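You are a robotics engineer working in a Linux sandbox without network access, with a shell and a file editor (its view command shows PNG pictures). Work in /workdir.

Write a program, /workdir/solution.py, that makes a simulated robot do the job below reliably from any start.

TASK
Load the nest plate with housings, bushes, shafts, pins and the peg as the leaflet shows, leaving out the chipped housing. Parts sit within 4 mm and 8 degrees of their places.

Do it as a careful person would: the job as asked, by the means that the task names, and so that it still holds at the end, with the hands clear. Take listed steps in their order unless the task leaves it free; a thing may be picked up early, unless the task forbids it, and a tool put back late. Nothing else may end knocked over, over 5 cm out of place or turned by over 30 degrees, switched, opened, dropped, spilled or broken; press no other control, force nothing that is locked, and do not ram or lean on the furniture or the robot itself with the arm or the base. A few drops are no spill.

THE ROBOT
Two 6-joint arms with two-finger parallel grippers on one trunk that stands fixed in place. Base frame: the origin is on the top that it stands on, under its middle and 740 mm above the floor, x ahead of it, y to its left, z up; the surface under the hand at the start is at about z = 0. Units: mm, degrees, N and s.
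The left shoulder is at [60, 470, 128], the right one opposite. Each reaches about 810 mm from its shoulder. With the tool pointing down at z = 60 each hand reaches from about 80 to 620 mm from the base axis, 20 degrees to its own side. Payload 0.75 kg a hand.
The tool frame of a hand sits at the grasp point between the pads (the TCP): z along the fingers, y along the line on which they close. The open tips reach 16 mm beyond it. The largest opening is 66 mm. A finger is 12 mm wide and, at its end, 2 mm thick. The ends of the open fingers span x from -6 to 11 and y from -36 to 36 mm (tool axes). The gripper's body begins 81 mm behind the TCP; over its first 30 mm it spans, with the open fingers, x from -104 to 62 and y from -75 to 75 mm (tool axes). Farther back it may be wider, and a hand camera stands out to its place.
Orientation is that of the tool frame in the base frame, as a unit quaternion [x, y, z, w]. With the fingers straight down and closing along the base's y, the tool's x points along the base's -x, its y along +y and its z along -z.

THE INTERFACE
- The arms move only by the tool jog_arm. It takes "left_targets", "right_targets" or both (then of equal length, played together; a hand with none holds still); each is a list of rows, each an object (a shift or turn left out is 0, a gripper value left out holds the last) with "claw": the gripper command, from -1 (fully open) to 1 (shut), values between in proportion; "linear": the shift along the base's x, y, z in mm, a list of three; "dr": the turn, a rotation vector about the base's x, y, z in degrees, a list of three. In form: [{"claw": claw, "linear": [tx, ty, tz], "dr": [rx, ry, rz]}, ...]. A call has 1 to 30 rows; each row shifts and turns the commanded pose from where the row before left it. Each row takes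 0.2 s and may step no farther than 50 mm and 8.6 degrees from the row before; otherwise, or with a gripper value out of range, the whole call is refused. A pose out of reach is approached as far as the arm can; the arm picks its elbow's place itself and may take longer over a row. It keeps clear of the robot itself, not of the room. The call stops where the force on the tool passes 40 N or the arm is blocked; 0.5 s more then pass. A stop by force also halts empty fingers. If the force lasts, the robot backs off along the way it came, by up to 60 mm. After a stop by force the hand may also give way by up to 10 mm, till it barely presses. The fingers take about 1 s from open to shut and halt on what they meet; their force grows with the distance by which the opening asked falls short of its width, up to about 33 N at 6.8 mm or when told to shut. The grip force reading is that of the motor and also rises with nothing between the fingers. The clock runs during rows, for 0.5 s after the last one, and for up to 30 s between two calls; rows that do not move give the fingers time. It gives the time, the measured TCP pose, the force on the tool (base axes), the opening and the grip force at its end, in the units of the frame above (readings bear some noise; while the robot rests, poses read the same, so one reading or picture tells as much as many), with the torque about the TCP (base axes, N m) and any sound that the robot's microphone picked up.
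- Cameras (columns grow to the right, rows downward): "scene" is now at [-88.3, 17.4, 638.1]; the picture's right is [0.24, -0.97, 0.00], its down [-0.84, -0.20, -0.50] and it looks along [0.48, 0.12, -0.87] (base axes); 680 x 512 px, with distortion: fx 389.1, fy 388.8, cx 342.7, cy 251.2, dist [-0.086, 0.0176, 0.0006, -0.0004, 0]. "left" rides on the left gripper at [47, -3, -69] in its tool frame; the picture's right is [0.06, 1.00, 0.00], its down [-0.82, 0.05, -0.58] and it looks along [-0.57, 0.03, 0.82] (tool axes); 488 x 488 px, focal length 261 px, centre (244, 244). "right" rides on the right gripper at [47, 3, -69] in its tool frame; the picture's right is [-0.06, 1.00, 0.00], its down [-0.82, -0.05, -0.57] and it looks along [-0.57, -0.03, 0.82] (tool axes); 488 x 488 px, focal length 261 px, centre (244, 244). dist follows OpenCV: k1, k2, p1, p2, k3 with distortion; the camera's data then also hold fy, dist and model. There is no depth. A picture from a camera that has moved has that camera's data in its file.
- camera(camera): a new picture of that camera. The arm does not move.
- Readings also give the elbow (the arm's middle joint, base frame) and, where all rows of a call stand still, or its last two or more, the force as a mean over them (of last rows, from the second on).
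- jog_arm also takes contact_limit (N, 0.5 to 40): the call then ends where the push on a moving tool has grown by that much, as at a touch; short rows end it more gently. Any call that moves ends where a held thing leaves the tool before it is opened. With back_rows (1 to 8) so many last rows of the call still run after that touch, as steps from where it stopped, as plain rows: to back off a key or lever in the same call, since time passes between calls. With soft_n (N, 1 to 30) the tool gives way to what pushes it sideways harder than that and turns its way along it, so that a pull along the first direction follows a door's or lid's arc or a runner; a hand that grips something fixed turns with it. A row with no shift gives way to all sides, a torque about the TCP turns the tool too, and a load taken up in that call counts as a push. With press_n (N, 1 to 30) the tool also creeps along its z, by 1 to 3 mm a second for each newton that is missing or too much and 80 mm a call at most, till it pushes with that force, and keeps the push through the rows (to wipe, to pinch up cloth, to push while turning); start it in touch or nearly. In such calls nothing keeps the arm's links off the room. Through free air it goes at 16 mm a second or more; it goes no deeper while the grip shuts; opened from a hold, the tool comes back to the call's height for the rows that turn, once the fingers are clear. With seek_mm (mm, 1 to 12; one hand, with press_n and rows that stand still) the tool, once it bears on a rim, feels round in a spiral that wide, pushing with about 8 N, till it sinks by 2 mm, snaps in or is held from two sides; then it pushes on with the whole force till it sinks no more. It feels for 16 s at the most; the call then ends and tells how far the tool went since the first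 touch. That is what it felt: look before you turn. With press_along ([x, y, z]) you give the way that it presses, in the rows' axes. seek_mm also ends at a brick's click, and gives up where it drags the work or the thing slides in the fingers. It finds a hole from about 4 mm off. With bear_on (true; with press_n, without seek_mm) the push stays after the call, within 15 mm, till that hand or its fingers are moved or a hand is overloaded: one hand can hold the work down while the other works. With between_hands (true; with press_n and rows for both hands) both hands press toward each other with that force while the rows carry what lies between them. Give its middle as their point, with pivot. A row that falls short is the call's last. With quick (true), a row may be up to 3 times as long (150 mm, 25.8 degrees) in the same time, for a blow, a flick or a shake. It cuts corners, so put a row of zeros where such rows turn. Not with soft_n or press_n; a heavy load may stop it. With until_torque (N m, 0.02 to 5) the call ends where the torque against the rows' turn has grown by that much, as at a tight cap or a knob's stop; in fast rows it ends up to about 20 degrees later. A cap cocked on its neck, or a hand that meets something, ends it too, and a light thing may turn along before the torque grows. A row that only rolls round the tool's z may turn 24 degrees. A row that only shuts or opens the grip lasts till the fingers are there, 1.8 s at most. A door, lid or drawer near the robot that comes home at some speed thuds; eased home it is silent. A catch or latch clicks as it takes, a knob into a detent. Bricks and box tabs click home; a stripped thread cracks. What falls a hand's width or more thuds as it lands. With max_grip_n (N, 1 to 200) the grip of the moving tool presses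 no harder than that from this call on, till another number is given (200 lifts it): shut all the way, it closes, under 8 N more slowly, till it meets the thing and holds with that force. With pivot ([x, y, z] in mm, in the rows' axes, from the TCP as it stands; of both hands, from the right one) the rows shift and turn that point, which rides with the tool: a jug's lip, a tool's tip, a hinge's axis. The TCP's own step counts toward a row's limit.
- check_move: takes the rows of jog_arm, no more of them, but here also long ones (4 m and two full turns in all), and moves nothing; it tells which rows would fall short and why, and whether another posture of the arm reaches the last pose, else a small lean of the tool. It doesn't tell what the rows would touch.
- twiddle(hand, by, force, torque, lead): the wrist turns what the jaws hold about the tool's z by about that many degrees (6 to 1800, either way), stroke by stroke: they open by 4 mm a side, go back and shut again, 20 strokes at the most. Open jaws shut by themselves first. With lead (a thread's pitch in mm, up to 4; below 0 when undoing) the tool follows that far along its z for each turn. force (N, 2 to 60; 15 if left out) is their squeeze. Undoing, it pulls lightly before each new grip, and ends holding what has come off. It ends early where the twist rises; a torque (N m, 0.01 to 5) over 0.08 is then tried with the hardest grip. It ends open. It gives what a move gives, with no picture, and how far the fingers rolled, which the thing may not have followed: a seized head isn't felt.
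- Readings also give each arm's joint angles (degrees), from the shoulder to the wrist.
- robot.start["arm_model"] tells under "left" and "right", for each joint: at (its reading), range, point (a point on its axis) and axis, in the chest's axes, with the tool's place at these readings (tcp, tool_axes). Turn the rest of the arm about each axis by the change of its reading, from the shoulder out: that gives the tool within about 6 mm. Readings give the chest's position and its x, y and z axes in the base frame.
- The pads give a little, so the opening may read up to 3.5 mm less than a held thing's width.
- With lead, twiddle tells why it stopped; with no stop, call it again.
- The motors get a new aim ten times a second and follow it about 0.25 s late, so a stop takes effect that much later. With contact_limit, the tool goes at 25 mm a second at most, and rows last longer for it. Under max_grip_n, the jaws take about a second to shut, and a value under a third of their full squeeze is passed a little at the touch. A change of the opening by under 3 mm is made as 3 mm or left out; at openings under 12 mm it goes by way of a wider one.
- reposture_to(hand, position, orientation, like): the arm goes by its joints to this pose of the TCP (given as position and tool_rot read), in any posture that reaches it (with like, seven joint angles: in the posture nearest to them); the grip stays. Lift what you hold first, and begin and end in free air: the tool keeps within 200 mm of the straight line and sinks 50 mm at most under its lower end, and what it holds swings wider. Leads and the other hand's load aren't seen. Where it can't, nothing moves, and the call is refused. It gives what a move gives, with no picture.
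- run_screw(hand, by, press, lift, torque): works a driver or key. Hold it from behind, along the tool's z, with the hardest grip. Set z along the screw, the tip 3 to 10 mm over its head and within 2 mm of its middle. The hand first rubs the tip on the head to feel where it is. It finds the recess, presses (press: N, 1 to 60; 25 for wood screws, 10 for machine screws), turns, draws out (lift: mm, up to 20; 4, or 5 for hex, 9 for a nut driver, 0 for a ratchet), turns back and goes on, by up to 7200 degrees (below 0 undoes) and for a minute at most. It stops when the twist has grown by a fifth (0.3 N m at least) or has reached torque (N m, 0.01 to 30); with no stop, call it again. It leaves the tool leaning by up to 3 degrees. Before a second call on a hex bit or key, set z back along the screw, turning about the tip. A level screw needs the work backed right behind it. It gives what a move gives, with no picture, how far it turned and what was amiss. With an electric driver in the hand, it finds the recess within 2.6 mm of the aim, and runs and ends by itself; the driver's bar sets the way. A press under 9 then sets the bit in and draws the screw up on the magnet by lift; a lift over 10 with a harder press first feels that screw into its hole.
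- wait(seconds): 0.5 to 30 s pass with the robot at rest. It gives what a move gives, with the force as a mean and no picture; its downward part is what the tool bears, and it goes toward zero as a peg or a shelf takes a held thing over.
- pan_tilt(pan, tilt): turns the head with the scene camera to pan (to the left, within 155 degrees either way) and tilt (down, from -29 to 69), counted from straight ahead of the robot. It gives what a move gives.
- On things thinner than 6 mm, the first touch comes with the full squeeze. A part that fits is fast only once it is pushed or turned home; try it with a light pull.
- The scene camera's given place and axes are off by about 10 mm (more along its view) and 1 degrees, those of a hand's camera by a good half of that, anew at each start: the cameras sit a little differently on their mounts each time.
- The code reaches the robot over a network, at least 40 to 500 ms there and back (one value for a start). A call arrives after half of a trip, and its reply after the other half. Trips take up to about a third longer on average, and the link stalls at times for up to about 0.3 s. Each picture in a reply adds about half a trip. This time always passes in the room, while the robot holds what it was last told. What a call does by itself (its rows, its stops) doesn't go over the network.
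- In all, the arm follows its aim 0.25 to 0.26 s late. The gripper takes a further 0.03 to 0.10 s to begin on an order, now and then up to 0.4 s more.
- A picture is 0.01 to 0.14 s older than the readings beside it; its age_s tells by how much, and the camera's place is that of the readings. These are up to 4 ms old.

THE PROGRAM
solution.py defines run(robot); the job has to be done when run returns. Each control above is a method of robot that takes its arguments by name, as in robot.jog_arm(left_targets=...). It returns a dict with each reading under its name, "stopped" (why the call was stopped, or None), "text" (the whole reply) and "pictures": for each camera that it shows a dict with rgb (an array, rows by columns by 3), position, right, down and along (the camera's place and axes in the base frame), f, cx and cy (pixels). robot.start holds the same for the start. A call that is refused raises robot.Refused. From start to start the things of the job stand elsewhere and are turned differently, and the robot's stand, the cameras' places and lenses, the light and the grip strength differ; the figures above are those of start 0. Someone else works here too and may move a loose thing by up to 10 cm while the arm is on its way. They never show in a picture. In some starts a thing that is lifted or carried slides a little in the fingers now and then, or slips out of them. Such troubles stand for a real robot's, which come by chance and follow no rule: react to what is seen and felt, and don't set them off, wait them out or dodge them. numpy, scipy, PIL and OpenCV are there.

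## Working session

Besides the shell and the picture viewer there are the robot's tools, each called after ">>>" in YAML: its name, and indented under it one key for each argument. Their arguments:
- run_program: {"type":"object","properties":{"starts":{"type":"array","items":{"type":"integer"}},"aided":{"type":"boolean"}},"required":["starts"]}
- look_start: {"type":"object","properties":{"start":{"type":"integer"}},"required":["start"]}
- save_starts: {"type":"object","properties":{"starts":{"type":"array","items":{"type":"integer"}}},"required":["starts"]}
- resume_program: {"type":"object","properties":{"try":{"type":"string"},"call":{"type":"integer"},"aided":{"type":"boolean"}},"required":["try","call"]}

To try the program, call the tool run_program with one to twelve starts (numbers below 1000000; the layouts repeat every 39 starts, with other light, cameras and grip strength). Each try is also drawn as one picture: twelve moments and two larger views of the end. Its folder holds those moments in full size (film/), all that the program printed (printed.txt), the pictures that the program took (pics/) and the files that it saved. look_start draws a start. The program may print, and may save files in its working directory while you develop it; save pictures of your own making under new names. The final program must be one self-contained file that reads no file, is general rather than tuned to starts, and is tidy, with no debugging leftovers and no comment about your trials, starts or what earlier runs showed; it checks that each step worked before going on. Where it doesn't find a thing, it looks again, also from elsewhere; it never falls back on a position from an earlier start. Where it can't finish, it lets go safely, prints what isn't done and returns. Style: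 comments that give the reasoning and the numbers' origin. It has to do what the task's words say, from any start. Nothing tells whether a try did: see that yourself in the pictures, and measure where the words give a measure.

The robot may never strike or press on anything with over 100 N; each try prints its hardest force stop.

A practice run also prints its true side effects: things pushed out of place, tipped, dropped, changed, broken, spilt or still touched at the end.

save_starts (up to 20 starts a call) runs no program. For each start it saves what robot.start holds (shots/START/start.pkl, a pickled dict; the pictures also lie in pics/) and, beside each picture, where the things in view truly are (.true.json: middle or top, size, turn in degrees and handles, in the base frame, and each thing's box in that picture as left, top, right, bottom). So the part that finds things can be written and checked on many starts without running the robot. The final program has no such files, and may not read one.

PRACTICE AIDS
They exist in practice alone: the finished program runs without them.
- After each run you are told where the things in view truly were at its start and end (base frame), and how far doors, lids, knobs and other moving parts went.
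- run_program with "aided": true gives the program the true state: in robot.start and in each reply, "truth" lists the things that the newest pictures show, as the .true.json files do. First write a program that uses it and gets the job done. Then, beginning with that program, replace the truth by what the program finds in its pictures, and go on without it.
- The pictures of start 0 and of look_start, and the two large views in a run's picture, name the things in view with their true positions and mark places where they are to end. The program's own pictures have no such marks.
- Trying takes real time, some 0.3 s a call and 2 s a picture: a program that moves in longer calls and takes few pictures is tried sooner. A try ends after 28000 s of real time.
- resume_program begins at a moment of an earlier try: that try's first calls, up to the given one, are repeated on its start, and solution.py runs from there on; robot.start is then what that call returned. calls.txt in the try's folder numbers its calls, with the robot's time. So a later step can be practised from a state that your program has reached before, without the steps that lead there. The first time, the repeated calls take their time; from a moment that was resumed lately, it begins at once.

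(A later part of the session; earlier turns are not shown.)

View /workdir/w/m0.jpg

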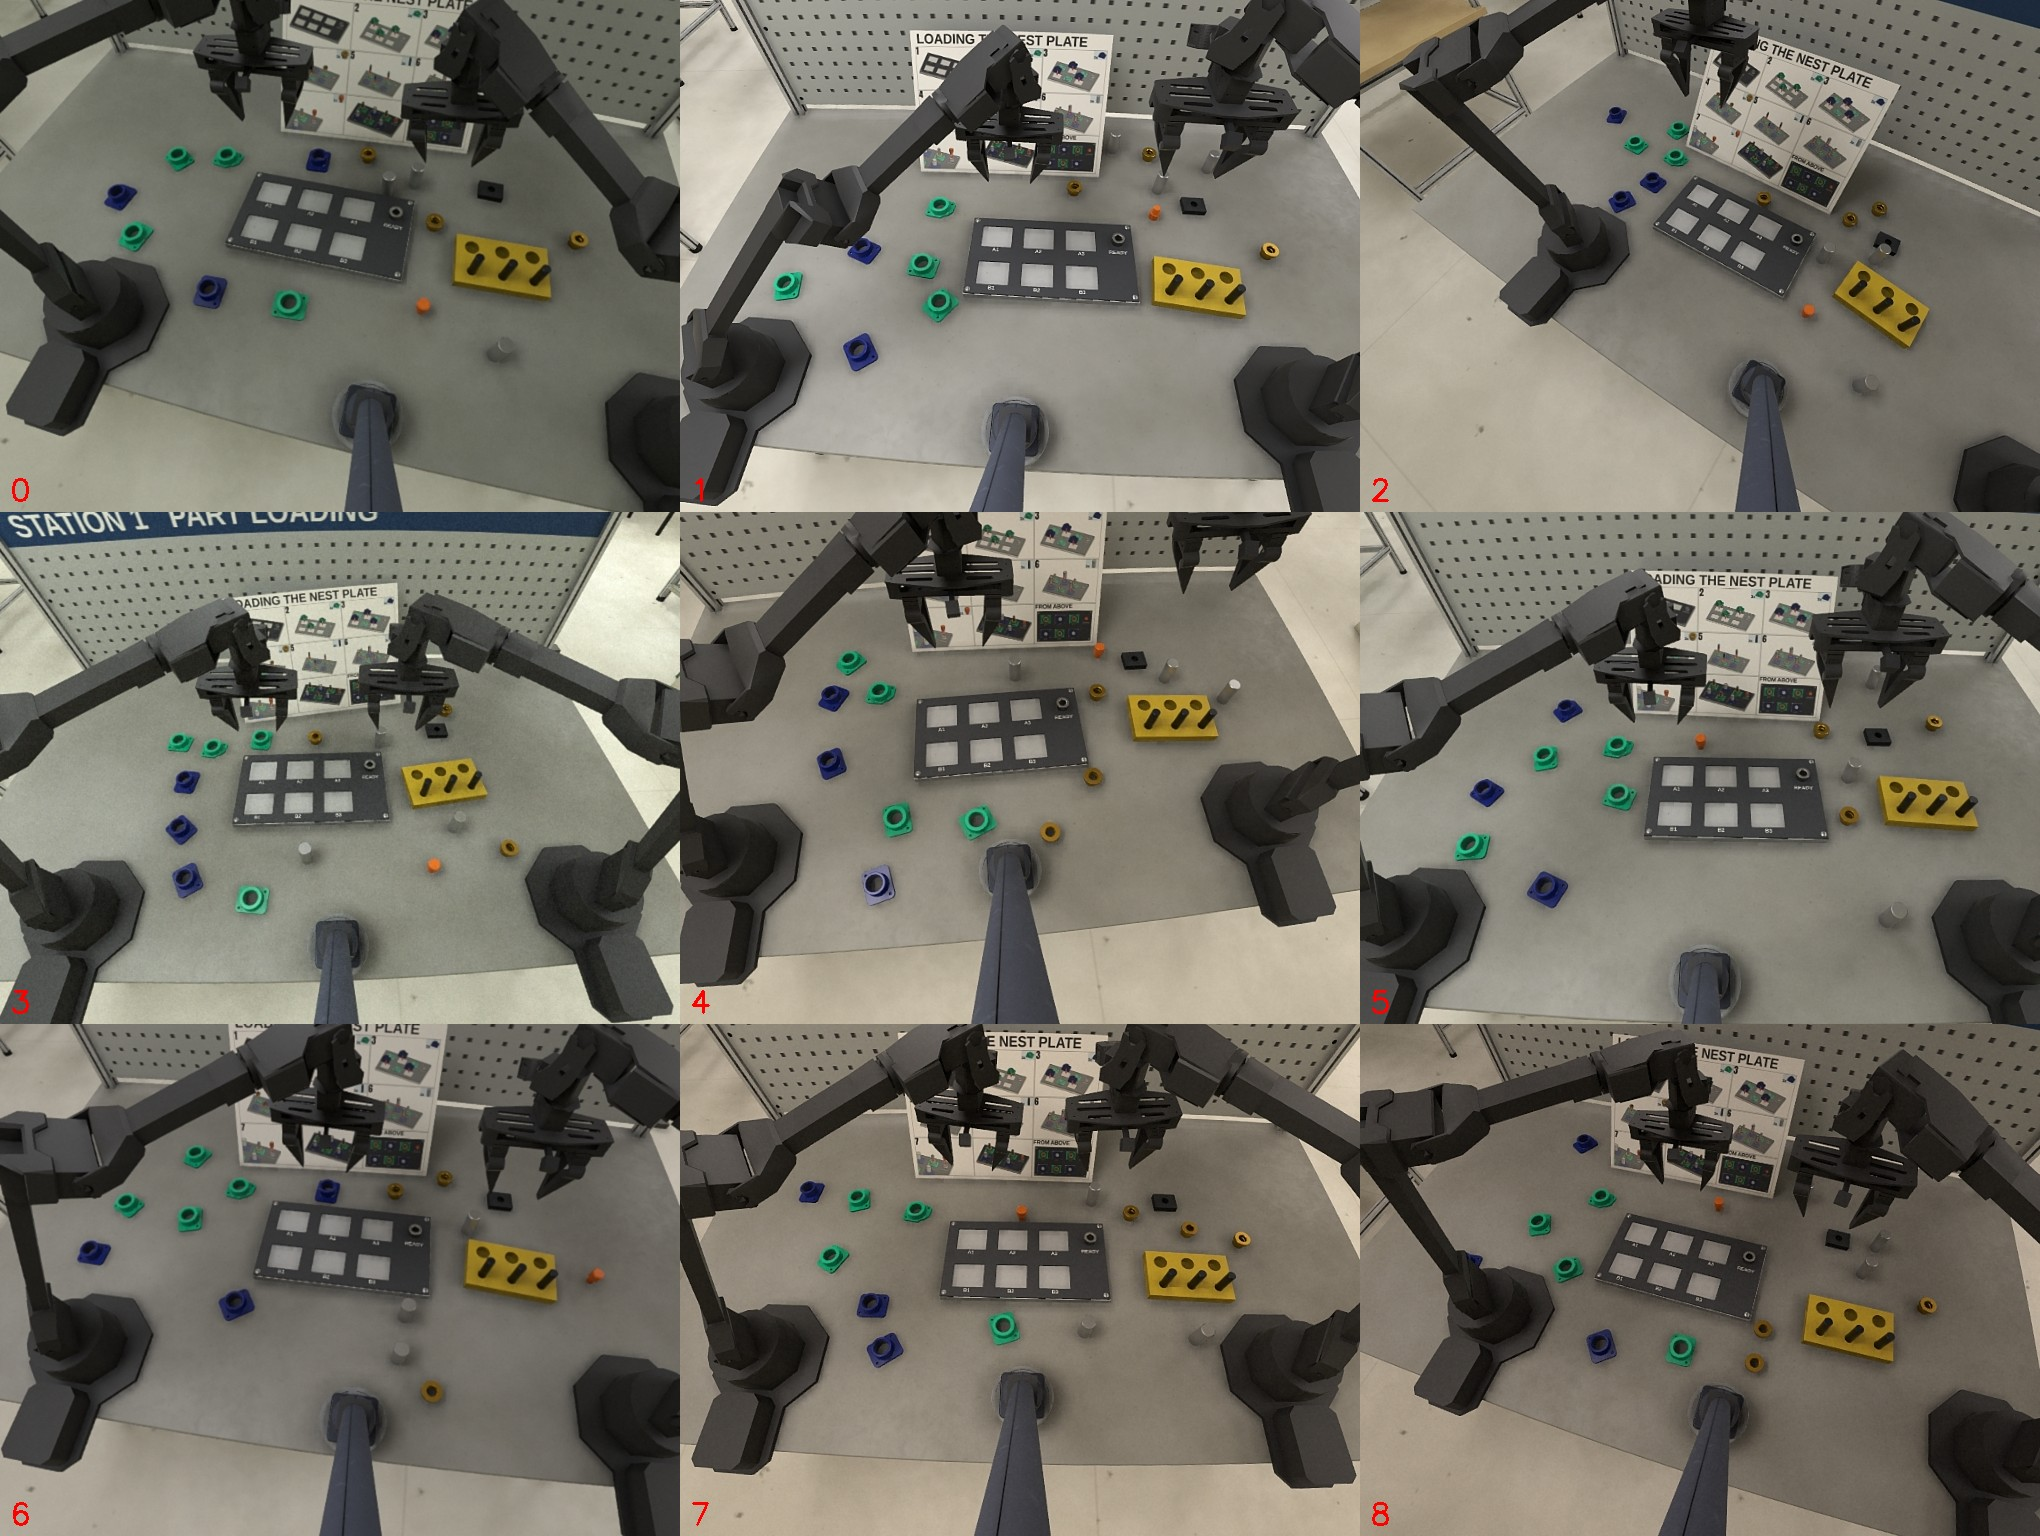

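View /workdir/w/m1.jpg

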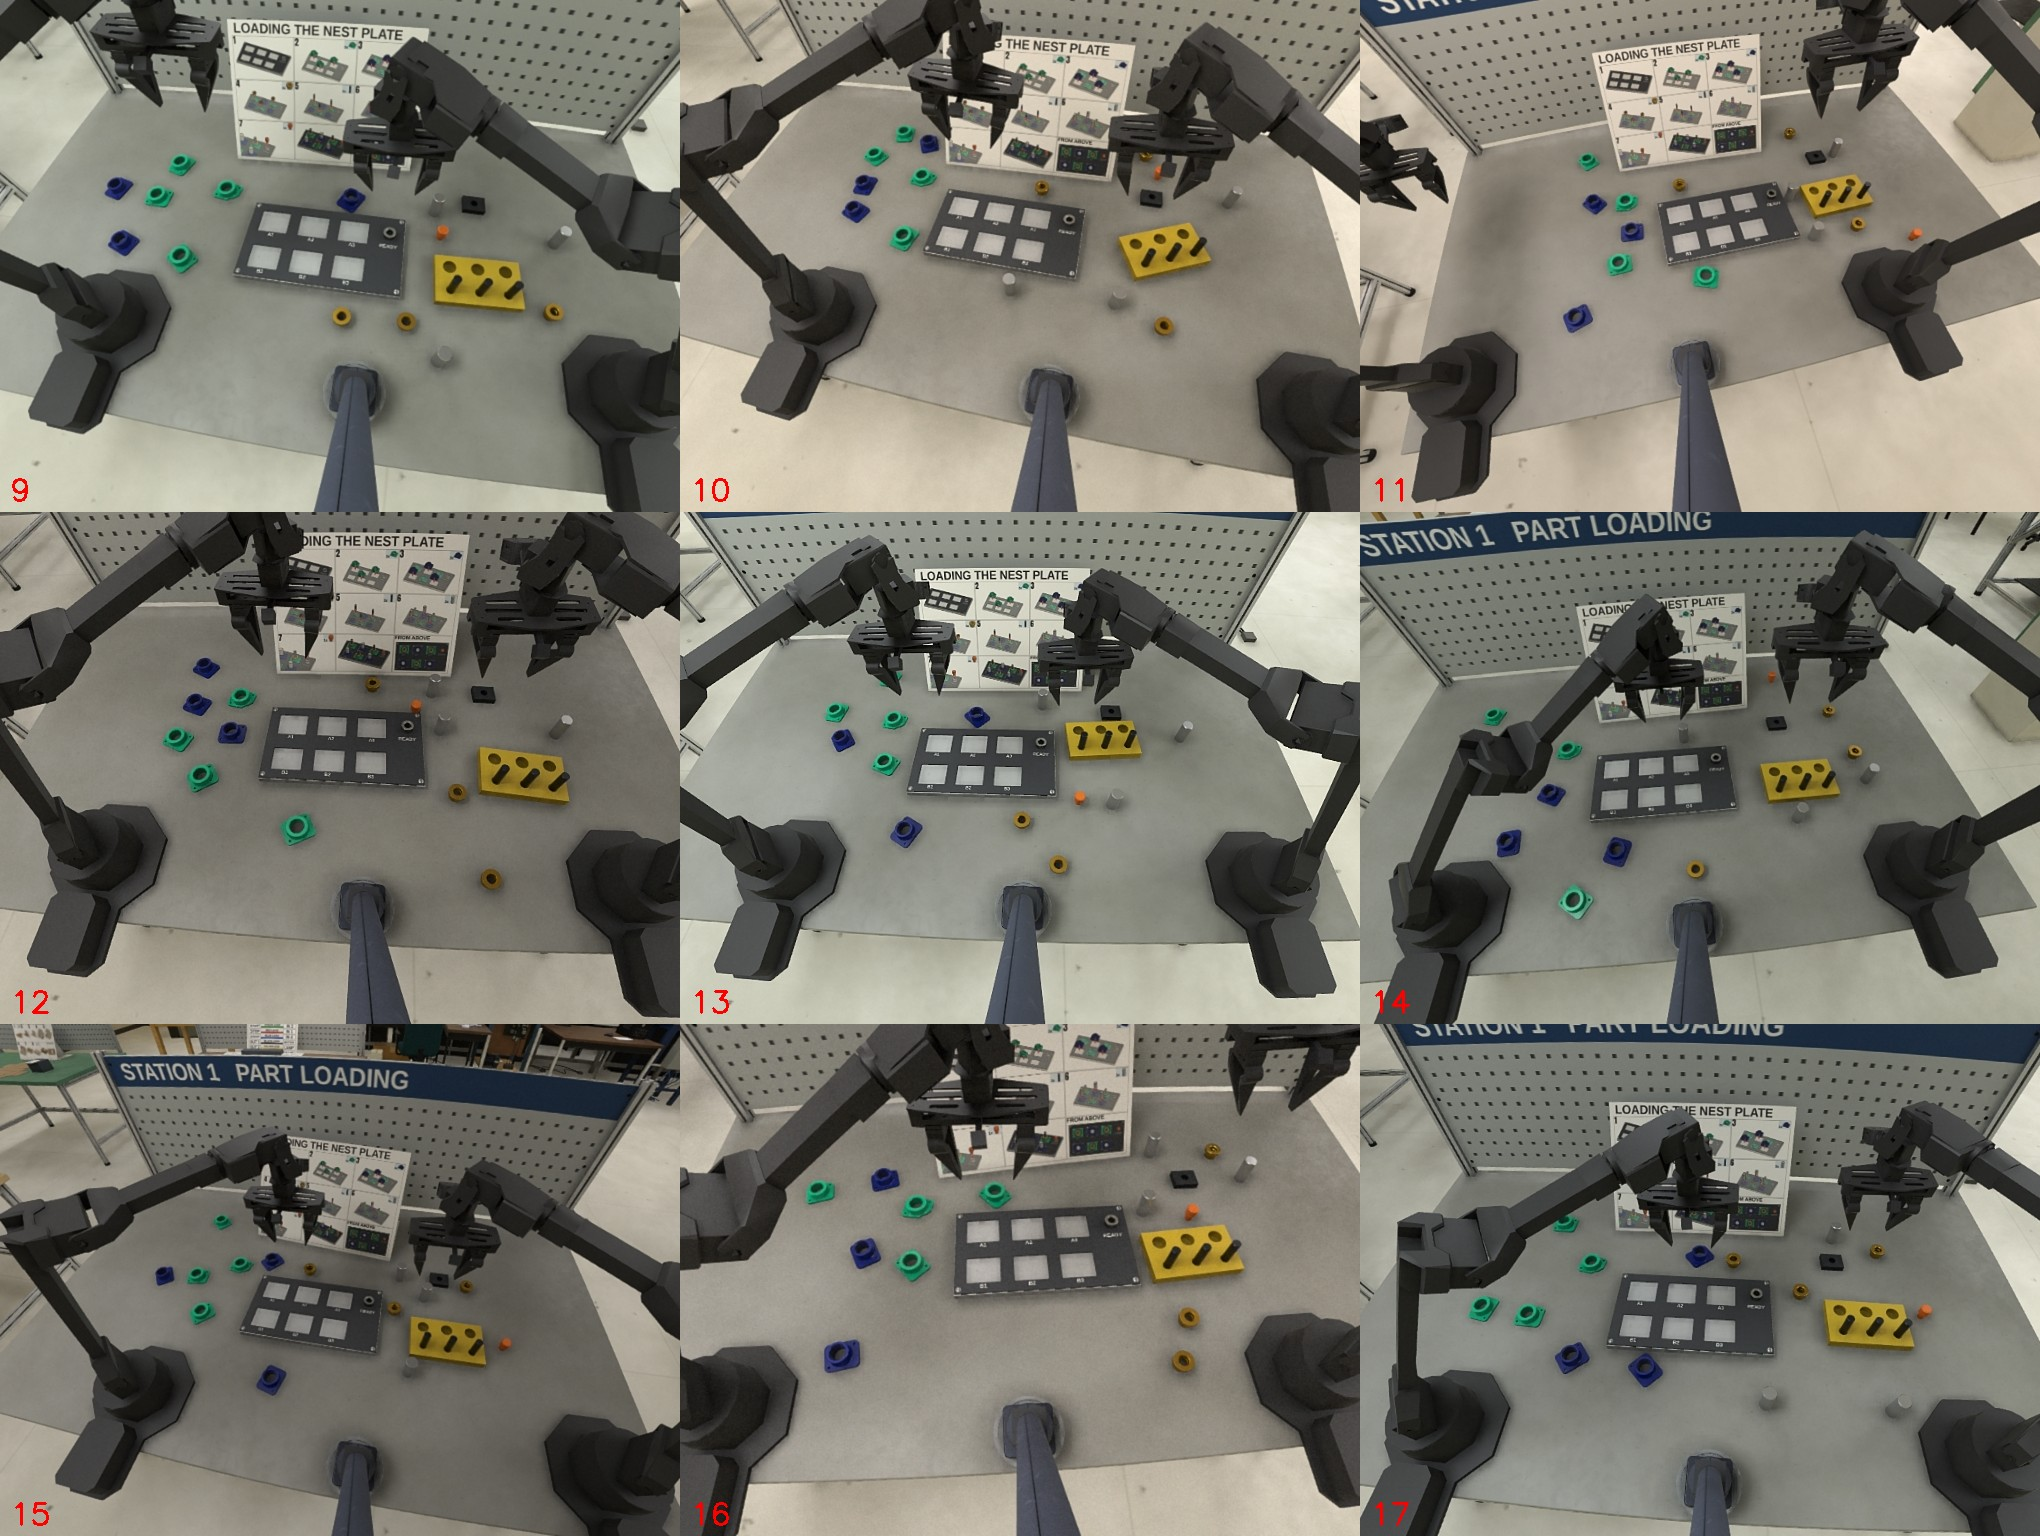

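```bash
cd /workdir; cat > w/layouts.py <<'E'
import json,collections,numpy as np,cv2,pickle
W=np.full((900,1800,3),255,np.uint8)
col={'printed housing':(0,160,0),'flanged bush':(0,160,220),'steel shaft':(0,0,0),'thick pin':(150,150,150),'ready peg':(0,0,255),'chipped housing':(255,0,255),'leaflet':(255,0,0)}
allp=collections.defaultdict(list)
for s in range(39):
    th={}
    for c in ['scene','left','right']:
        for t in json.load(open(f'/workdir/shots/{s}/pics/000_{c}.true.json'))['things']:
            th[(t['name'],tuple(t.get('centre',t.get('top',[]))))]=t
    L=list(th.values())
    for t in L:
        x,y,z=t['centre']; allp[t['name']].append((x,y))
        cv2.circle(W,(int(900-y),int(800-x)),5,col[t['name']],-1)
    # min distances
    md=[]
    for i,a in enumerate(L):
        for b in L[:i]:
            if a['name']==b['name']=='steel shaft':continue
            md.append((round(float(np.hypot(a['centre'][0]-b['centre'][0],a['centre'][1]-b['centre'][1]))),a['name'],b['name']))
    d=pickle.load(open(f'shots/{s}/start.pkl','rb'))
    print(s,sorted(md)[:2],d['left_position'],d['right_position'],d['head pan, tilt'],d['pictures']['scene']['position'],d['pictures']['scene']['f'],d['pictures']['left']['f'],d['arm_model']['left']['point'][1],d['arm_model']['right']['point'][1])
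for y in (470,-470): cv2.circle(W,(900-y,800-60),100,(0,0,0),1); cv2.circle(W,(900-y,800-60),600,(0,0,0),1)
cv2.imwrite('w/lay.png',W)
for k,v in allp.items(): print(k,np.min(v,0),np.max(v,0))
E
python3 w/layouts.py; cat shots/2/pics/*.true.json | tr '{' '\n' | grep leaflet
```

```text
0 [(65, 'thick pin', 'thick pin'), (100, 'thick pin', 'flanged bush')] [344.0, 237.9, 242.8] [348.3, -41.7, 216.5] [13.6, 60.3] [-88.3  17.4 638.1] 389.1 261.2 [60.0, 470.0, 0.0] [60.0, -470.0, 0.0]
1 [(81, 'ready peg', 'thick pin'), (90, 'thick pin', 'flanged bush')] [351.2, 27.7, 215.8] [279.9, -216.4, 322.5] [3.1, 57.0] [-81.9   4.3 642.5] 383.3 261.2 [60.0, 470.0, 0.0] [60.0, -470.0, 0.0]
2 [(88, 'flanged bush', 'flanged bush'), (93, 'printed housing', 'printed housing')] [298.1, 294.8, 318.8] [395.0, -469.8, 202.1] [32.0, 61.0] [-98.3  38.5 637.2] 320.9 261.2 [60.0, 470.0, 0.0] [60.0, -470.0, 0.0]
3 [(83, 'thick pin', 'steel shaft'), (93, 'thick pin', 'steel shaft')] [327.0, 131.8, 218.3] [330.0, -122.3, 218.4] [-2.2, 53.6] [-77.6  -3.1 647.3] 331.8 261.2 [60.0, 470.0, 0.0] [60.0, -470.0, 0.0]
4 [(98, 'printed housing', 'printed housing'), (107, 'steel shaft', 'thick pin')] [286.3, 37.8, 258.8] [295.2, -296.2, 324.3] [-4.3, 63.8] [-91.3  -5.1 633.7] 367.5 261.2 [60.0, 470.0, 0.0] [60.0, -470.0, 0.0]
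5 [(96, 'thick pin', 'flanged bush'), (103, 'steel shaft', 'flanged bush')] [341.9, 85.6, 217.5] [299.8, -188.9, 302.4] [1.3, 53.9] [-77.9   1.8 646.7] 393.7 261.2 [60.0, 470.0, 0.0] [60.0, -470.0, 0.0]
6 [(77, 'thick pin', 'flanged bush'), (78, 'thick pin', 'thick pin')] [342.3, 83.9, 217.2] [301.7, -183.6, 250.2] [7.9, 61.1] [-88.1   9.9 637.1] 381.7 261.2 [60.0, 470.0, 0.0] [60.0, -470.0, 0.0]
7 [(91, 'thick pin', 'flanged bush'), (96, 'printed housing', 'printed housing')] [341.9, 87.0, 217.1] [324.2, -137.4, 238.8] [0.3, 62.2] [-8.890e+01  4.000e-01  6.356e+02] 350.2 261.2 [60.0, 470.0, 0.0] [60.0, -470.0, 0.0]
8 [(69, 'flanged bush', 'flanged bush'), (83, 'thick pin', 'thick pin')] [318.7, 151.7, 218.6] [274.0, -87.7, 264.3] [16.9, 61.1] [-90.5  21.1 637.1] 349.1 261.2 [60.0, 470.0, 0.0] [60.0, -470.0, 0.0]
9 [(65, 'ready peg', 'thick pin'), (86, 'flanged bush', 'thick pin')] [301.2, 291.6, 330.4] [286.2, -21.8, 216.8] [7.7, 60.2] [-86.8   9.9 638.1] 352.4 261.2 [60.0, 470.0, 0.0] [60.0, -470.0, 0.0]
10 [(72, 'ready peg', 'flanged bush'), (82, 'printed housing', 'printed housing')] [303.5, 182.7, 290.6] [272.8, -91.7, 263.3] [11.9, 59.6] [-86.8  15.4 639. ] 349.4 261.2 [60.0, 470.0, 0.0] [60.0, -470.0, 0.0]
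11 [(76, 'steel shaft', 'flanged bush'), (87, 'thick pin', 'steel shaft')] [394.7, 468.4, 202.1] [282.0, -309.2, 344.5] [-12.7, 61.2] [-89.2 -16.  637. ] 296.4 261.2 [60.0, 470.0, 0.0] [60.0, -470.0, 0.0]
12 [(72, 'ready peg', 'thick pin'), (72, 'ready peg', 'thick pin')] [328.0, 132.3, 271.2] [294.7, -195.0, 276.8] [4.1, 59.1] [-84.8   5.4 639.7] 357.0 261.2 [60.0, 470.0, 0.0] [60.0, -470.0, 0.0]
13 [(73, 'ready peg', 'thick pin'), (103, 'printed housing', 'printed housing')] [305.0, 180.1, 270.8] [338.9, -92.0, 217.1] [0.9, 57.1] [-81.9   1.3 642.3] 328.3 261.2 [60.0, 470.0, 0.0] [60.0, -470.0, 0.0]
14 [(73, 'steel shaft', 'thick pin'), (74, 'thick pin', 'steel shaft')] [351.3, 29.2, 216.1] [278.7, -217.8, 312.0] [-4.0, 53.4] [-77.4  -5.7 647.6] 313.2 261.2 [60.0, 470.0, 0.0] [60.0, -470.0, 0.0]
15 [(69, 'thick pin', 'steel shaft'), (86, 'ready peg', 'steel shaft')] [368.0, 196.9, 218.5] [332.0, -116.8, 217.3] [9.4, 49.8] [-74.2  14.2 653. ] 301.6 261.2 [60.0, 470.0, 0.0] [60.0, -470.0, 0.0]
16 [(79, 'flanged bush', 'flanged bush'), (87, 'thick pin', 'flanged bush')] [286.5, 35.3, 261.9] [316.5, -312.2, 327.2] [-3.6, 60.7] [-86.9  -4.6 637.5] 393.3 261.2 [60.0, 470.0, 0.0] [60.0, -470.0, 0.0]
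17 [(81, 'flanged bush', 'printed housing'), (93, 'ready peg', 'steel shaft')] [347.3, 57.6, 217.0] [404.2, -267.6, 218.5] [3.1, 51.7] [-74.7   4.5 649.2] 370.7 261.2 [60.0, 470.0, 0.0] [60.0, -470.0, 0.0]
18 [(89, 'thick pin', 'flanged bush'), (90, 'thick pin', 'steel shaft')] [340.6, 89.5, 217.3] [316.4, -154.6, 218.7] [5.1, 64.8] [-92.9   5.9 632.6] 342.2 261.2 [60.0, 470.0, 0.0] [60.0, -470.0, 0.0]
19 [(52, 'ready peg', 'thick pin'), (92, 'flanged bush', 'thick pin')] [406.9, 301.3, 240.2] [281.7, -51.5, 217.3] [13.6, 59.2] [-86.8  17.7 639.6] 378.8 261.2 [60.0, 470.0, 0.0] [60.0, -470.0, 0.0]
20 [(47, 'thick pin', 'thick pin'), (81, 'thick pin', 'flanged bush')] [312.3, 166.0, 275.9] [327.8, -128.9, 257.7] [7.1, 56.2] [-81.4   9.8 643.6] 366.9 261.2 [60.0, 470.0, 0.0] [60.0, -470.0, 0.0]
21 [(65, 'thick pin', 'flanged bush'), (66, 'flanged bush', 'thick pin')] [317.1, 155.9, 218.9] [332.7, -113.2, 217.8] [4.0, 58.5] [-84.    5.3 640.4] 291.8 261.2 [60.0, 470.0, 0.0] [60.0, -470.0, 0.0]
22 [(73, 'ready peg', 'thick pin'), (85, 'flanged bush', 'flanged bush')] [350.9, 35.2, 216.5] [341.6, -240.8, 251.4] [0.9, 60.7] [-86.8   1.1 637.6] 290.6 261.2 [60.0, 470.0, 0.0] [60.0, -470.0, 0.0]
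23 [(61, 'flanged bush', 'thick pin'), (66, 'thick pin', 'steel shaft')] [307.3, 176.1, 264.9] [325.1, -135.2, 218.9] [19.3, 53.9] [-82.5  27.2 646.9] 292.0 261.2 [60.0, 470.0, 0.0] [60.0, -470.0, 0.0]
24 [(78, 'ready peg', 'thick pin'), (92, 'printed housing', 'printed housing')] [349.6, 43.3, 217.0] [338.9, -245.0, 242.5] [2.9, 59.8] [-85.6   3.8 638.8] 356.3 261.2 [60.0, 470.0, 0.0] [60.0, -470.0, 0.0]
25 [(79, 'thick pin', 'flanged bush'), (80, 'ready peg', 'flanged bush')] [287.6, 25.7, 258.6] [297.4, -294.5, 305.4] [-9.1, 57.6] [-83.5 -12.2 641.7] 343.4 261.2 [60.0, 470.0, 0.0] [60.0, -470.0, 0.0]
26 [(69, 'steel shaft', 'thick pin'), (91, 'flanged bush', 'flanged bush')] [327.5, 131.0, 217.8] [302.7, -182.2, 250.7] [8.4, 60.0] [-86.6  10.8 638.4] 337.5 261.2 [60.0, 470.0, 0.0] [60.0, -470.0, 0.0]
27 [(63, 'flanged bush', 'thick pin'), (63, 'thick pin', 'flanged bush')] [287.2, 6.1, 216.5] [288.3, -368.2, 267.8] [-3.5, 58.3] [-83.6  -4.7 640.7] 380.8 261.2 [60.0, 470.0, 0.0] [60.0, -470.0, 0.0]
28 [(54, 'thick pin', 'flanged bush'), (91, 'thick pin', 'flanged bush')] [338.4, 101.4, 217.3] [360.4, -209.4, 218.9] [-1.7, 55.5] [-79.9  -2.4 644.5] 392.5 261.2 [60.0, 470.0, 0.0] [60.0, -470.0, 0.0]
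29 [(87, 'flanged bush', 'flanged bush'), (96, 'thick pin', 'steel shaft')] [322.6, 144.5, 247.3] [309.7, -170.2, 278.3] [4.6, 53.4] [-77.6   6.7 647.5] 290.5 261.2 [60.0, 470.0, 0.0] [60.0, -470.0, 0.0]
30 [(79, 'thick pin', 'printed housing'), (80, 'thick pin', 'flanged bush')] [287.7, 27.4, 263.0] [279.1, -217.9, 304.9] [7.0, 63.5] [-91.2   8.5 634.1] 299.0 261.2 [60.0, 470.0, 0.0] [60.0, -470.0, 0.0]
31 [(81, 'flanged bush', 'flanged bush'), (127, 'printed housing', 'printed housing')] [338.3, 100.2, 217.6] [355.5, -277.2, 220.1] [0.6, 62.1] [-88.8   0.7 635.8] 344.4 261.2 [60.0, 470.0, 0.0] [60.0, -470.0, 0.0]
32 [(78, 'ready peg', 'printed housing'), (82, 'thick pin', 'thick pin')] [342.0, 87.8, 249.2] [367.5, -196.9, 218.5] [4.7, 59.9] [-85.9   6.1 638.6] 387.6 261.2 [60.0, 470.0, 0.0] [60.0, -470.0, 0.0]
33 [(59, 'thick pin', 'flanged bush'), (75, 'ready peg', 'thick pin')] [293.0, 199.0, 288.6] [344.9, -69.0, 217.3] [17.2, 60.7] [-90.   21.6 637.6] 335.1 261.2 [60.0, 470.0, 0.0] [60.0, -470.0, 0.0]
34 [(87, 'thick pin', 'steel shaft'), (94, 'steel shaft', 'thick pin')] [394.8, 471.3, 202.1] [254.9, -366.2, 342.3] [3.0, 61.4] [-87.9   3.8 636.7] 385.5 261.2 [60.0, 470.0, 0.0] [60.0, -470.0, 0.0]
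35 [(62, 'thick pin', 'flanged bush'), (116, 'ready peg', 'thick pin')] [327.4, 132.8, 265.4] [321.3, -145.0, 245.2] [-2.1, 59.4] [-85.   -2.7 639.3] 331.7 261.2 [60.0, 470.0, 0.0] [60.0, -470.0, 0.0]
36 [(74, 'ready peg', 'flanged bush'), (82, 'thick pin', 'flanged bush')] [286.3, 209.6, 318.3] [345.7, -61.8, 216.5] [4.8, 58.4] [-83.9   6.4 640.6] 311.0 261.2 [60.0, 470.0, 0.0] [60.0, -470.0, 0.0]
37 [(61, 'ready peg', 'thick pin'), (76, 'thick pin', 'steel shaft')] [321.3, 147.4, 218.8] [317.6, -154.3, 247.2] [14.5, 62.2] [-91.1  17.9 635.7] 349.8 261.2 [60.0, 470.0, 0.0] [60.0, -470.0, 0.0]
38 [(87, 'steel shaft', 'flanged bush'), (92, 'thick pin', 'flanged bush')] [327.4, 131.9, 218.0] [265.9, -110.5, 275.3] [-1.1, 59.1] [-84.6  -1.4 639.6] 312.5 261.2 [60.0, 470.0, 0.0] [60.0, -470.0, 0.0]
printed housing [  1. -90.] [631. 699.]
flanged bush [  23. -530.] [642. 193.]
steel shaft [ 151. -515.] [373. -84.]
thick pin [  27. -523.] [660. 170.]
ready peg [  36. -599.] [666. 117.]
chipped housing [445. 195.] [445. 195.]
leaflet [541. 237.] [541. 237.]
"name": "leaflet", "centre": [541.0, 237.0, 133.0], "size": [420.0, 193.0, 265.0], "yaw": -91.0, "tilt": 0, "foot_top_z": [0.0, 265.0], "box": [67, 211, 379, 459]}]}
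"name": "leaflet", "centre": [541.0, 237.0, 133.0], "size": [420.0, 193.0, 265.0], "yaw": -91.0, "tilt": 0, "foot_top_z": [0.0, 265.0]}]}
"name": "leaflet", "centre": [541.0, 237.0, 133.0], "size": [420.0, 193.0, 265.0], "yaw": -91.0, "tilt": 0, "foot_top_z": [0.0, 265.0], "box": [325, 31, 545, 216]}]}
```

View /workdir/w/lay.png

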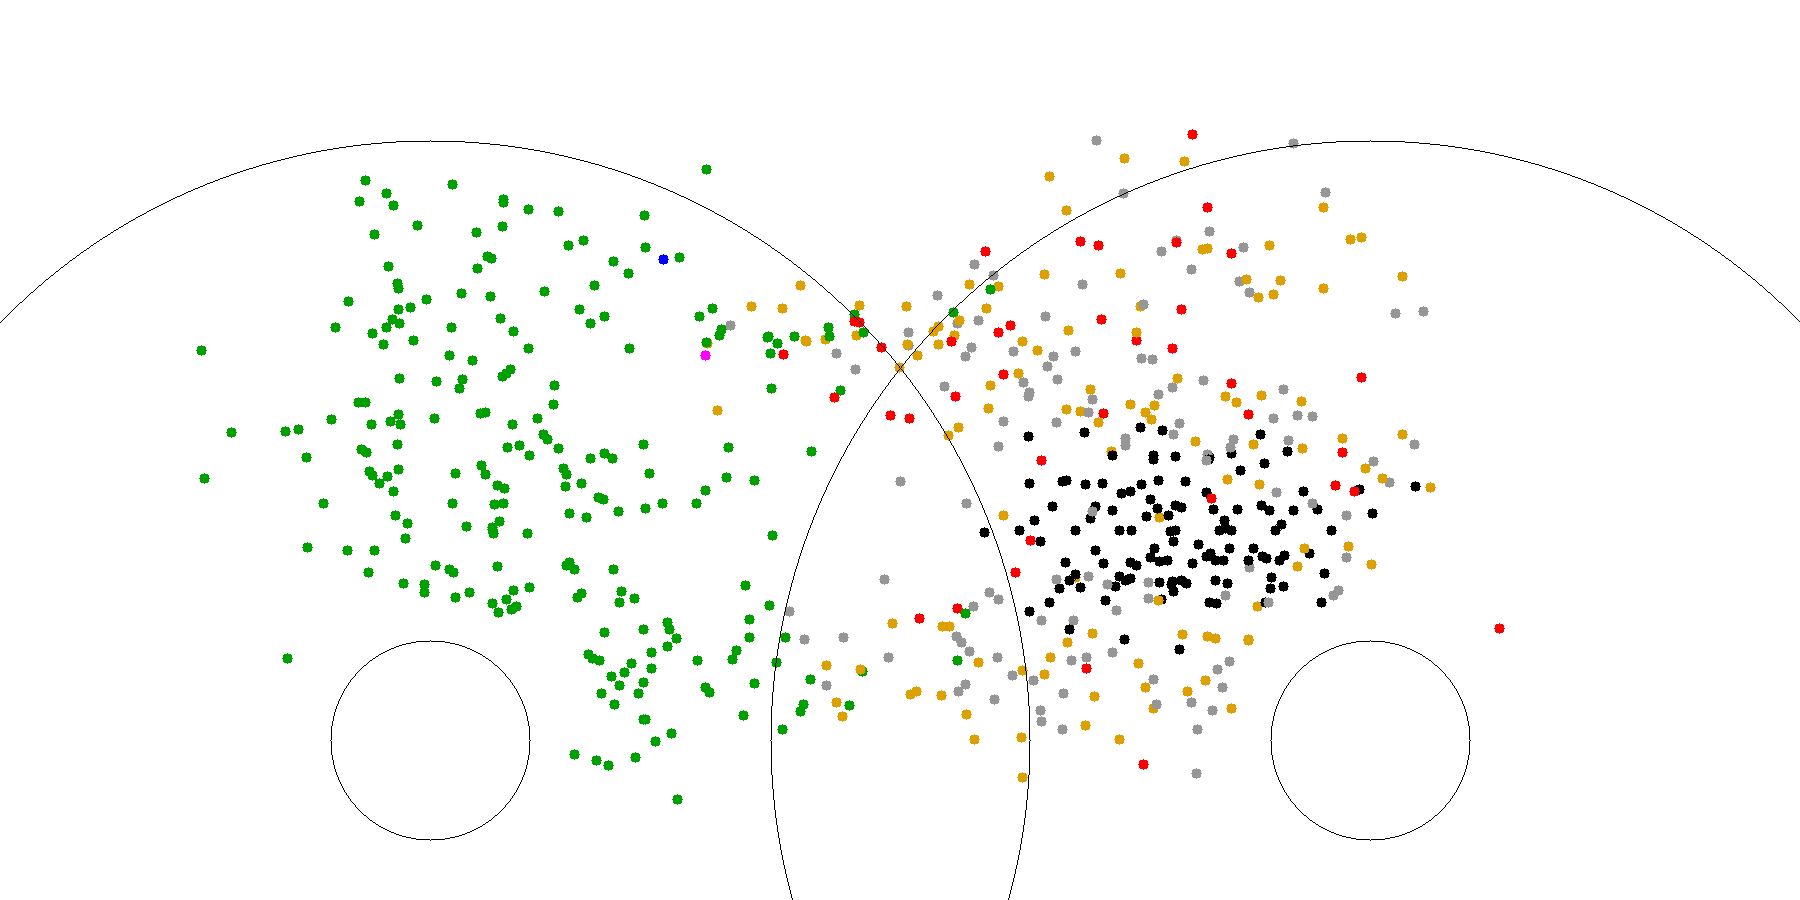

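```bash
cd /workdir; cat > solution.py <<'E'
import numpy as np, pickle, time
from scipy.spatial.transform import Rotation as Rot
LOG=[]
def run(robot):
    st=robot.start
    cmd={h:[np.array(st[h+'_position'],float),Rot.from_quat(st[h+'_tool_rot'])] for h in('left','right')}
    def tool(yaw,tilt):
        # yaw: heading of the camera's look; tilt: fingers lean forward
        return Rot.from_euler('z',yaw,degrees=True)*Rot.from_euler('y',180-tilt,degrees=True)
    def go(h,p,R,claw=None,step=40):
        p0,R0=cmd[h]; d=np.array(p,float)-p0; rv=(R*R0.inv()).as_rotvec(degrees=True)
        n=int(max(1,np.ceil(np.linalg.norm(d)/step),np.ceil(np.linalg.norm(rv)/8)))
        rows=[dict(linear=(d/n).tolist(),dr=(rv/n).tolist()) for i in range(n)]
        if claw is not None:
            for r in rows: r['claw']=claw
        t=time.time()
        r=robot.jog_arm(**{h+'_targets':rows})
        cmd[h]=[np.array(p,float),R]
        print('GO',h,p,'->',r[h+'_position'],(Rot.from_quat(r[h+'_tool_rot'])*R.inv()).as_rotvec(degrees=True).round(1),list(r['pictures']),round(time.time()-t,2))
        print(r['text'])
        LOG.append(r)
        return r
    def cam(c):
        t=time.time()
        r=robot.camera(camera=c); LOG.append(r); print('CAM',c,time.time()-t, r['text']); return r
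    go('right',[250,-400,250],tool(0,0))
    go('left',[250,400,250],tool(0,0))
    cam('scene')
    r=robot.pan_tilt(pan=10,tilt=40); print(r['text'],list(r['pictures']))
    cam('scene')
    go('left',[350,150,250],tool(0,20))
    cam('left')
    go('left',[480,230,230],tool(0,20))
    cam('left')
    go('left',[480,100,230],tool(0,20))
    cam('left')
    go('left',[500,120,140],tool(0,20))
    cam('left')
    go('left',[500,0,140],tool(0,20))
    cam('left')
    go('left',[500,230,140],tool(0,20))
    cam('left')
    pickle.dump(LOG,open('log.pkl','wb'))
E
```

```text
(no output)
```

>>> run_program:
  starts: [0]
  aided: true

```text
start 0: the program ran to its end; ended at 18 s after 17 calls; force stops 0; side effects: none; picture: runs/004_start0/film.png
truly, at the start (base frame, mm): printed housing middle [150.0, 164.0, 10.0], turned -85.0 degrees; printed housing middle [142.0, 308.0, 12.0], turned -177.0 degrees; flanged bush middle [398.0, -336.0, 11.0], turned -54.0 degrees; steel shaft middle [280.0, -134.0, 38.0], turned -88.0 degrees; thick pin middle [143.0, -186.0, 29.0], turned 103.0 degrees; printed housing middle [217.0, 497.0, 10.0], turned -12.0 degrees; printed housing middle [297.0, 577.0, 12.0], turned -9.0 degrees; flanged bush middle [515.0, 100.0, 11.0], turned 11.0 degrees; steel shaft middle [282.0, -190.0, 38.0], turned -88.0 degrees; thick pin middle [468.0, -8.0, 29.0], turned -134.0 degrees; printed housing middle [422.0, 501.0, 10.0], turned 55.0 degrees; printed housing middle [484.0, 201.0, 12.0], turned -175.0 degrees; flanged bush middle [373.0, -58.0, 11.0], turned 105.0 degrees; steel shaft middle [284.0, -246.0, 38.0], turned -88.0 degrees; thick pin middle [431.0, 45.0, 29.0], turned -13.0 degrees; ready peg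 middle [192.0, -57.0, 17.0], turned 63.0 degrees
truly, at the end (base frame, mm): printed housing middle [150.0, 164.0, 10.0], turned -85.0 degrees; printed housing middle [142.0, 308.0, 12.0], turned -177.0 degrees; flanged bush middle [398.0, -336.0, 11.0], turned -54.0 degrees; steel shaft middle [280.0, -134.0, 38.0], turned -88.0 degrees; thick pin middle [143.0, -186.0, 29.0], turned 103.0 degrees; printed housing middle [217.0, 497.0, 10.0], turned -12.0 degrees; printed housing middle [297.0, 577.0, 12.0], turned -9.0 degrees; flanged bush middle [515.0, 100.0, 11.0], turned 11.0 degrees; steel shaft middle [282.0, -190.0, 38.0], turned -88.0 degrees; thick pin middle [468.0, -8.0, 29.0], turned -134.0 degrees; printed housing middle [422.0, 501.0, 10.0], turned 55.0 degrees; printed housing middle [484.0, 201.0, 12.0], turned -175.0 degrees; flanged bush middle [373.0, -58.0, 11.0], turned 105.0 degrees; steel shaft middle [284.0, -246.0, 38.0], turned -88.0 degrees; thick pin middle [431.0, 45.0, 29.0], turned -13.0 degrees; ready peg middle [192.0, -57.0, 17.0], turned 63.0 degrees
ft_joint angles: [43.5, 33.6, 0.0, 62.1, -14.1, 71.2, 45.8]
left_elbow: [216.9, 322.1, 344.9]
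right_position: [249.7, -398.2, 259.8]
right_tool_rot: [0.0, 1.0, 0.006, 0.0]
right_wrist_force: [0.6, 1.0, 0.5]
right_moment: [0.02, -0.01, -0.09]
right_width: 66.0
right_finger_force: 0.0
right_joint angles: [20.0, -29.4, 0.0, 111.6, 0.7, 97.5, 20.0]
right_elbow: [-29.0, -503.1, 419.0]
left joints allow a turn about the tool's z of: [220.0, -130.0]
chest position: [-0.1, -0.1, 127.9]
chest axes: [[1.0, 0.0, 0.0], [0.0, 1.0, 0.0], [0.0, 0.0, 1.0]]
head pan, tilt: [10.0, 39.9]
CAM left 0.7528283596038818 taken
GO left [500, 0, 140] -> [498.1, 31.9, 133.0] [ 0.1  0.2 -0.1] [] 0.96
t: 14.9
left_position: [498.1, 31.9, 133.0]
left_tool_rot: [0.001, 0.985, 0.001, 0.172]
left_wrist_force: [-1.5, 1.7, 1.7]
left_moment: [-0.08, 0.01, 0.01]
left_width: 66.0
left_finger_force: 0.1
left_joint angles: [49.8, 59.2, 0.0, 13.3, -15.1, 94.4, 46.7]
left_elbow: [246.0, 250.0, 231.1]
left hand out of reach, approached as far as the arm can: row 3 (row 3: the arm is stretched; short by 31.0 mm and 0.0 degrees)
right_position: [249.6, -398.3, 259.7]
right_tool_rot: [0.0, 1.0, 0.006, 0.0]
right_wrist_force: [1.5, 2.5, 1.6]
right_moment: [-0.02, 0.02, -0.03]
right_width: 66.0
right_finger_force: 0.1
right_joint angles: [20.0, -29.4, 0.0, 111.6, 0.7, 97.5, 20.0]
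right_elbow: [-30.0, -503.0, 419.0]
left joints allow a turn about the tool's z of: [220.0, -130.0]
chest position: [-0.1, -0.1, 127.9]
chest axes: [[1.0, 0.0, 0.0], [0.0, 1.0, 0.0], [0.0, 0.0, 1.0]]
head pan, tilt: [10.0, 39.9]
CAM left 0.7771143913269043 taken
GO left [500, 230, 140] -> [500.1, 262.1, 131.4] [ 0.1  0.7 -0.1] [] 1.63
t: 17.2
left_position: [500.1, 262.1, 131.4]
left_tool_rot: [0.001, 0.986, 0.001, 0.168]
left_wrist_force: [4.8, -2.5, 0.0]
left_moment: [-0.03, -0.02, 0.06]
left_width: 66.0
left_finger_force: 0.0
left_joint angles: [29.2, 15.9, 0.0, 89.7, -11.1, 58.0, 33.6]
left_elbow: [182.1, 402.0, 400.0]
right_position: [249.5, -398.4, 259.5]
right_tool_rot: [0.0, 1.0, 0.006, 0.0]
right_wrist_force: [1.5, 1.0, 1.4]
right_moment: [-0.03, 0.06, -0.08]
right_width: 66.0
right_finger_force: 0.1
right_joint angles: [20.0, -29.4, 0.0, 111.6, 0.7, 97.5, 20.0]
right_elbow: [-30.0, -503.0, 419.0]
left joints allow a turn about the tool's z of: [200.0, -140.0]
chest position: [-0.1, -0.1, 127.9]
chest axes: [[1.0, 0.0, 0.0], [0.0, 1.0, 0.0], [0.0, 0.0, 1.0]]
head pan, tilt: [10.0, 39.9]
CAM left 1.229146957397461 taken
```

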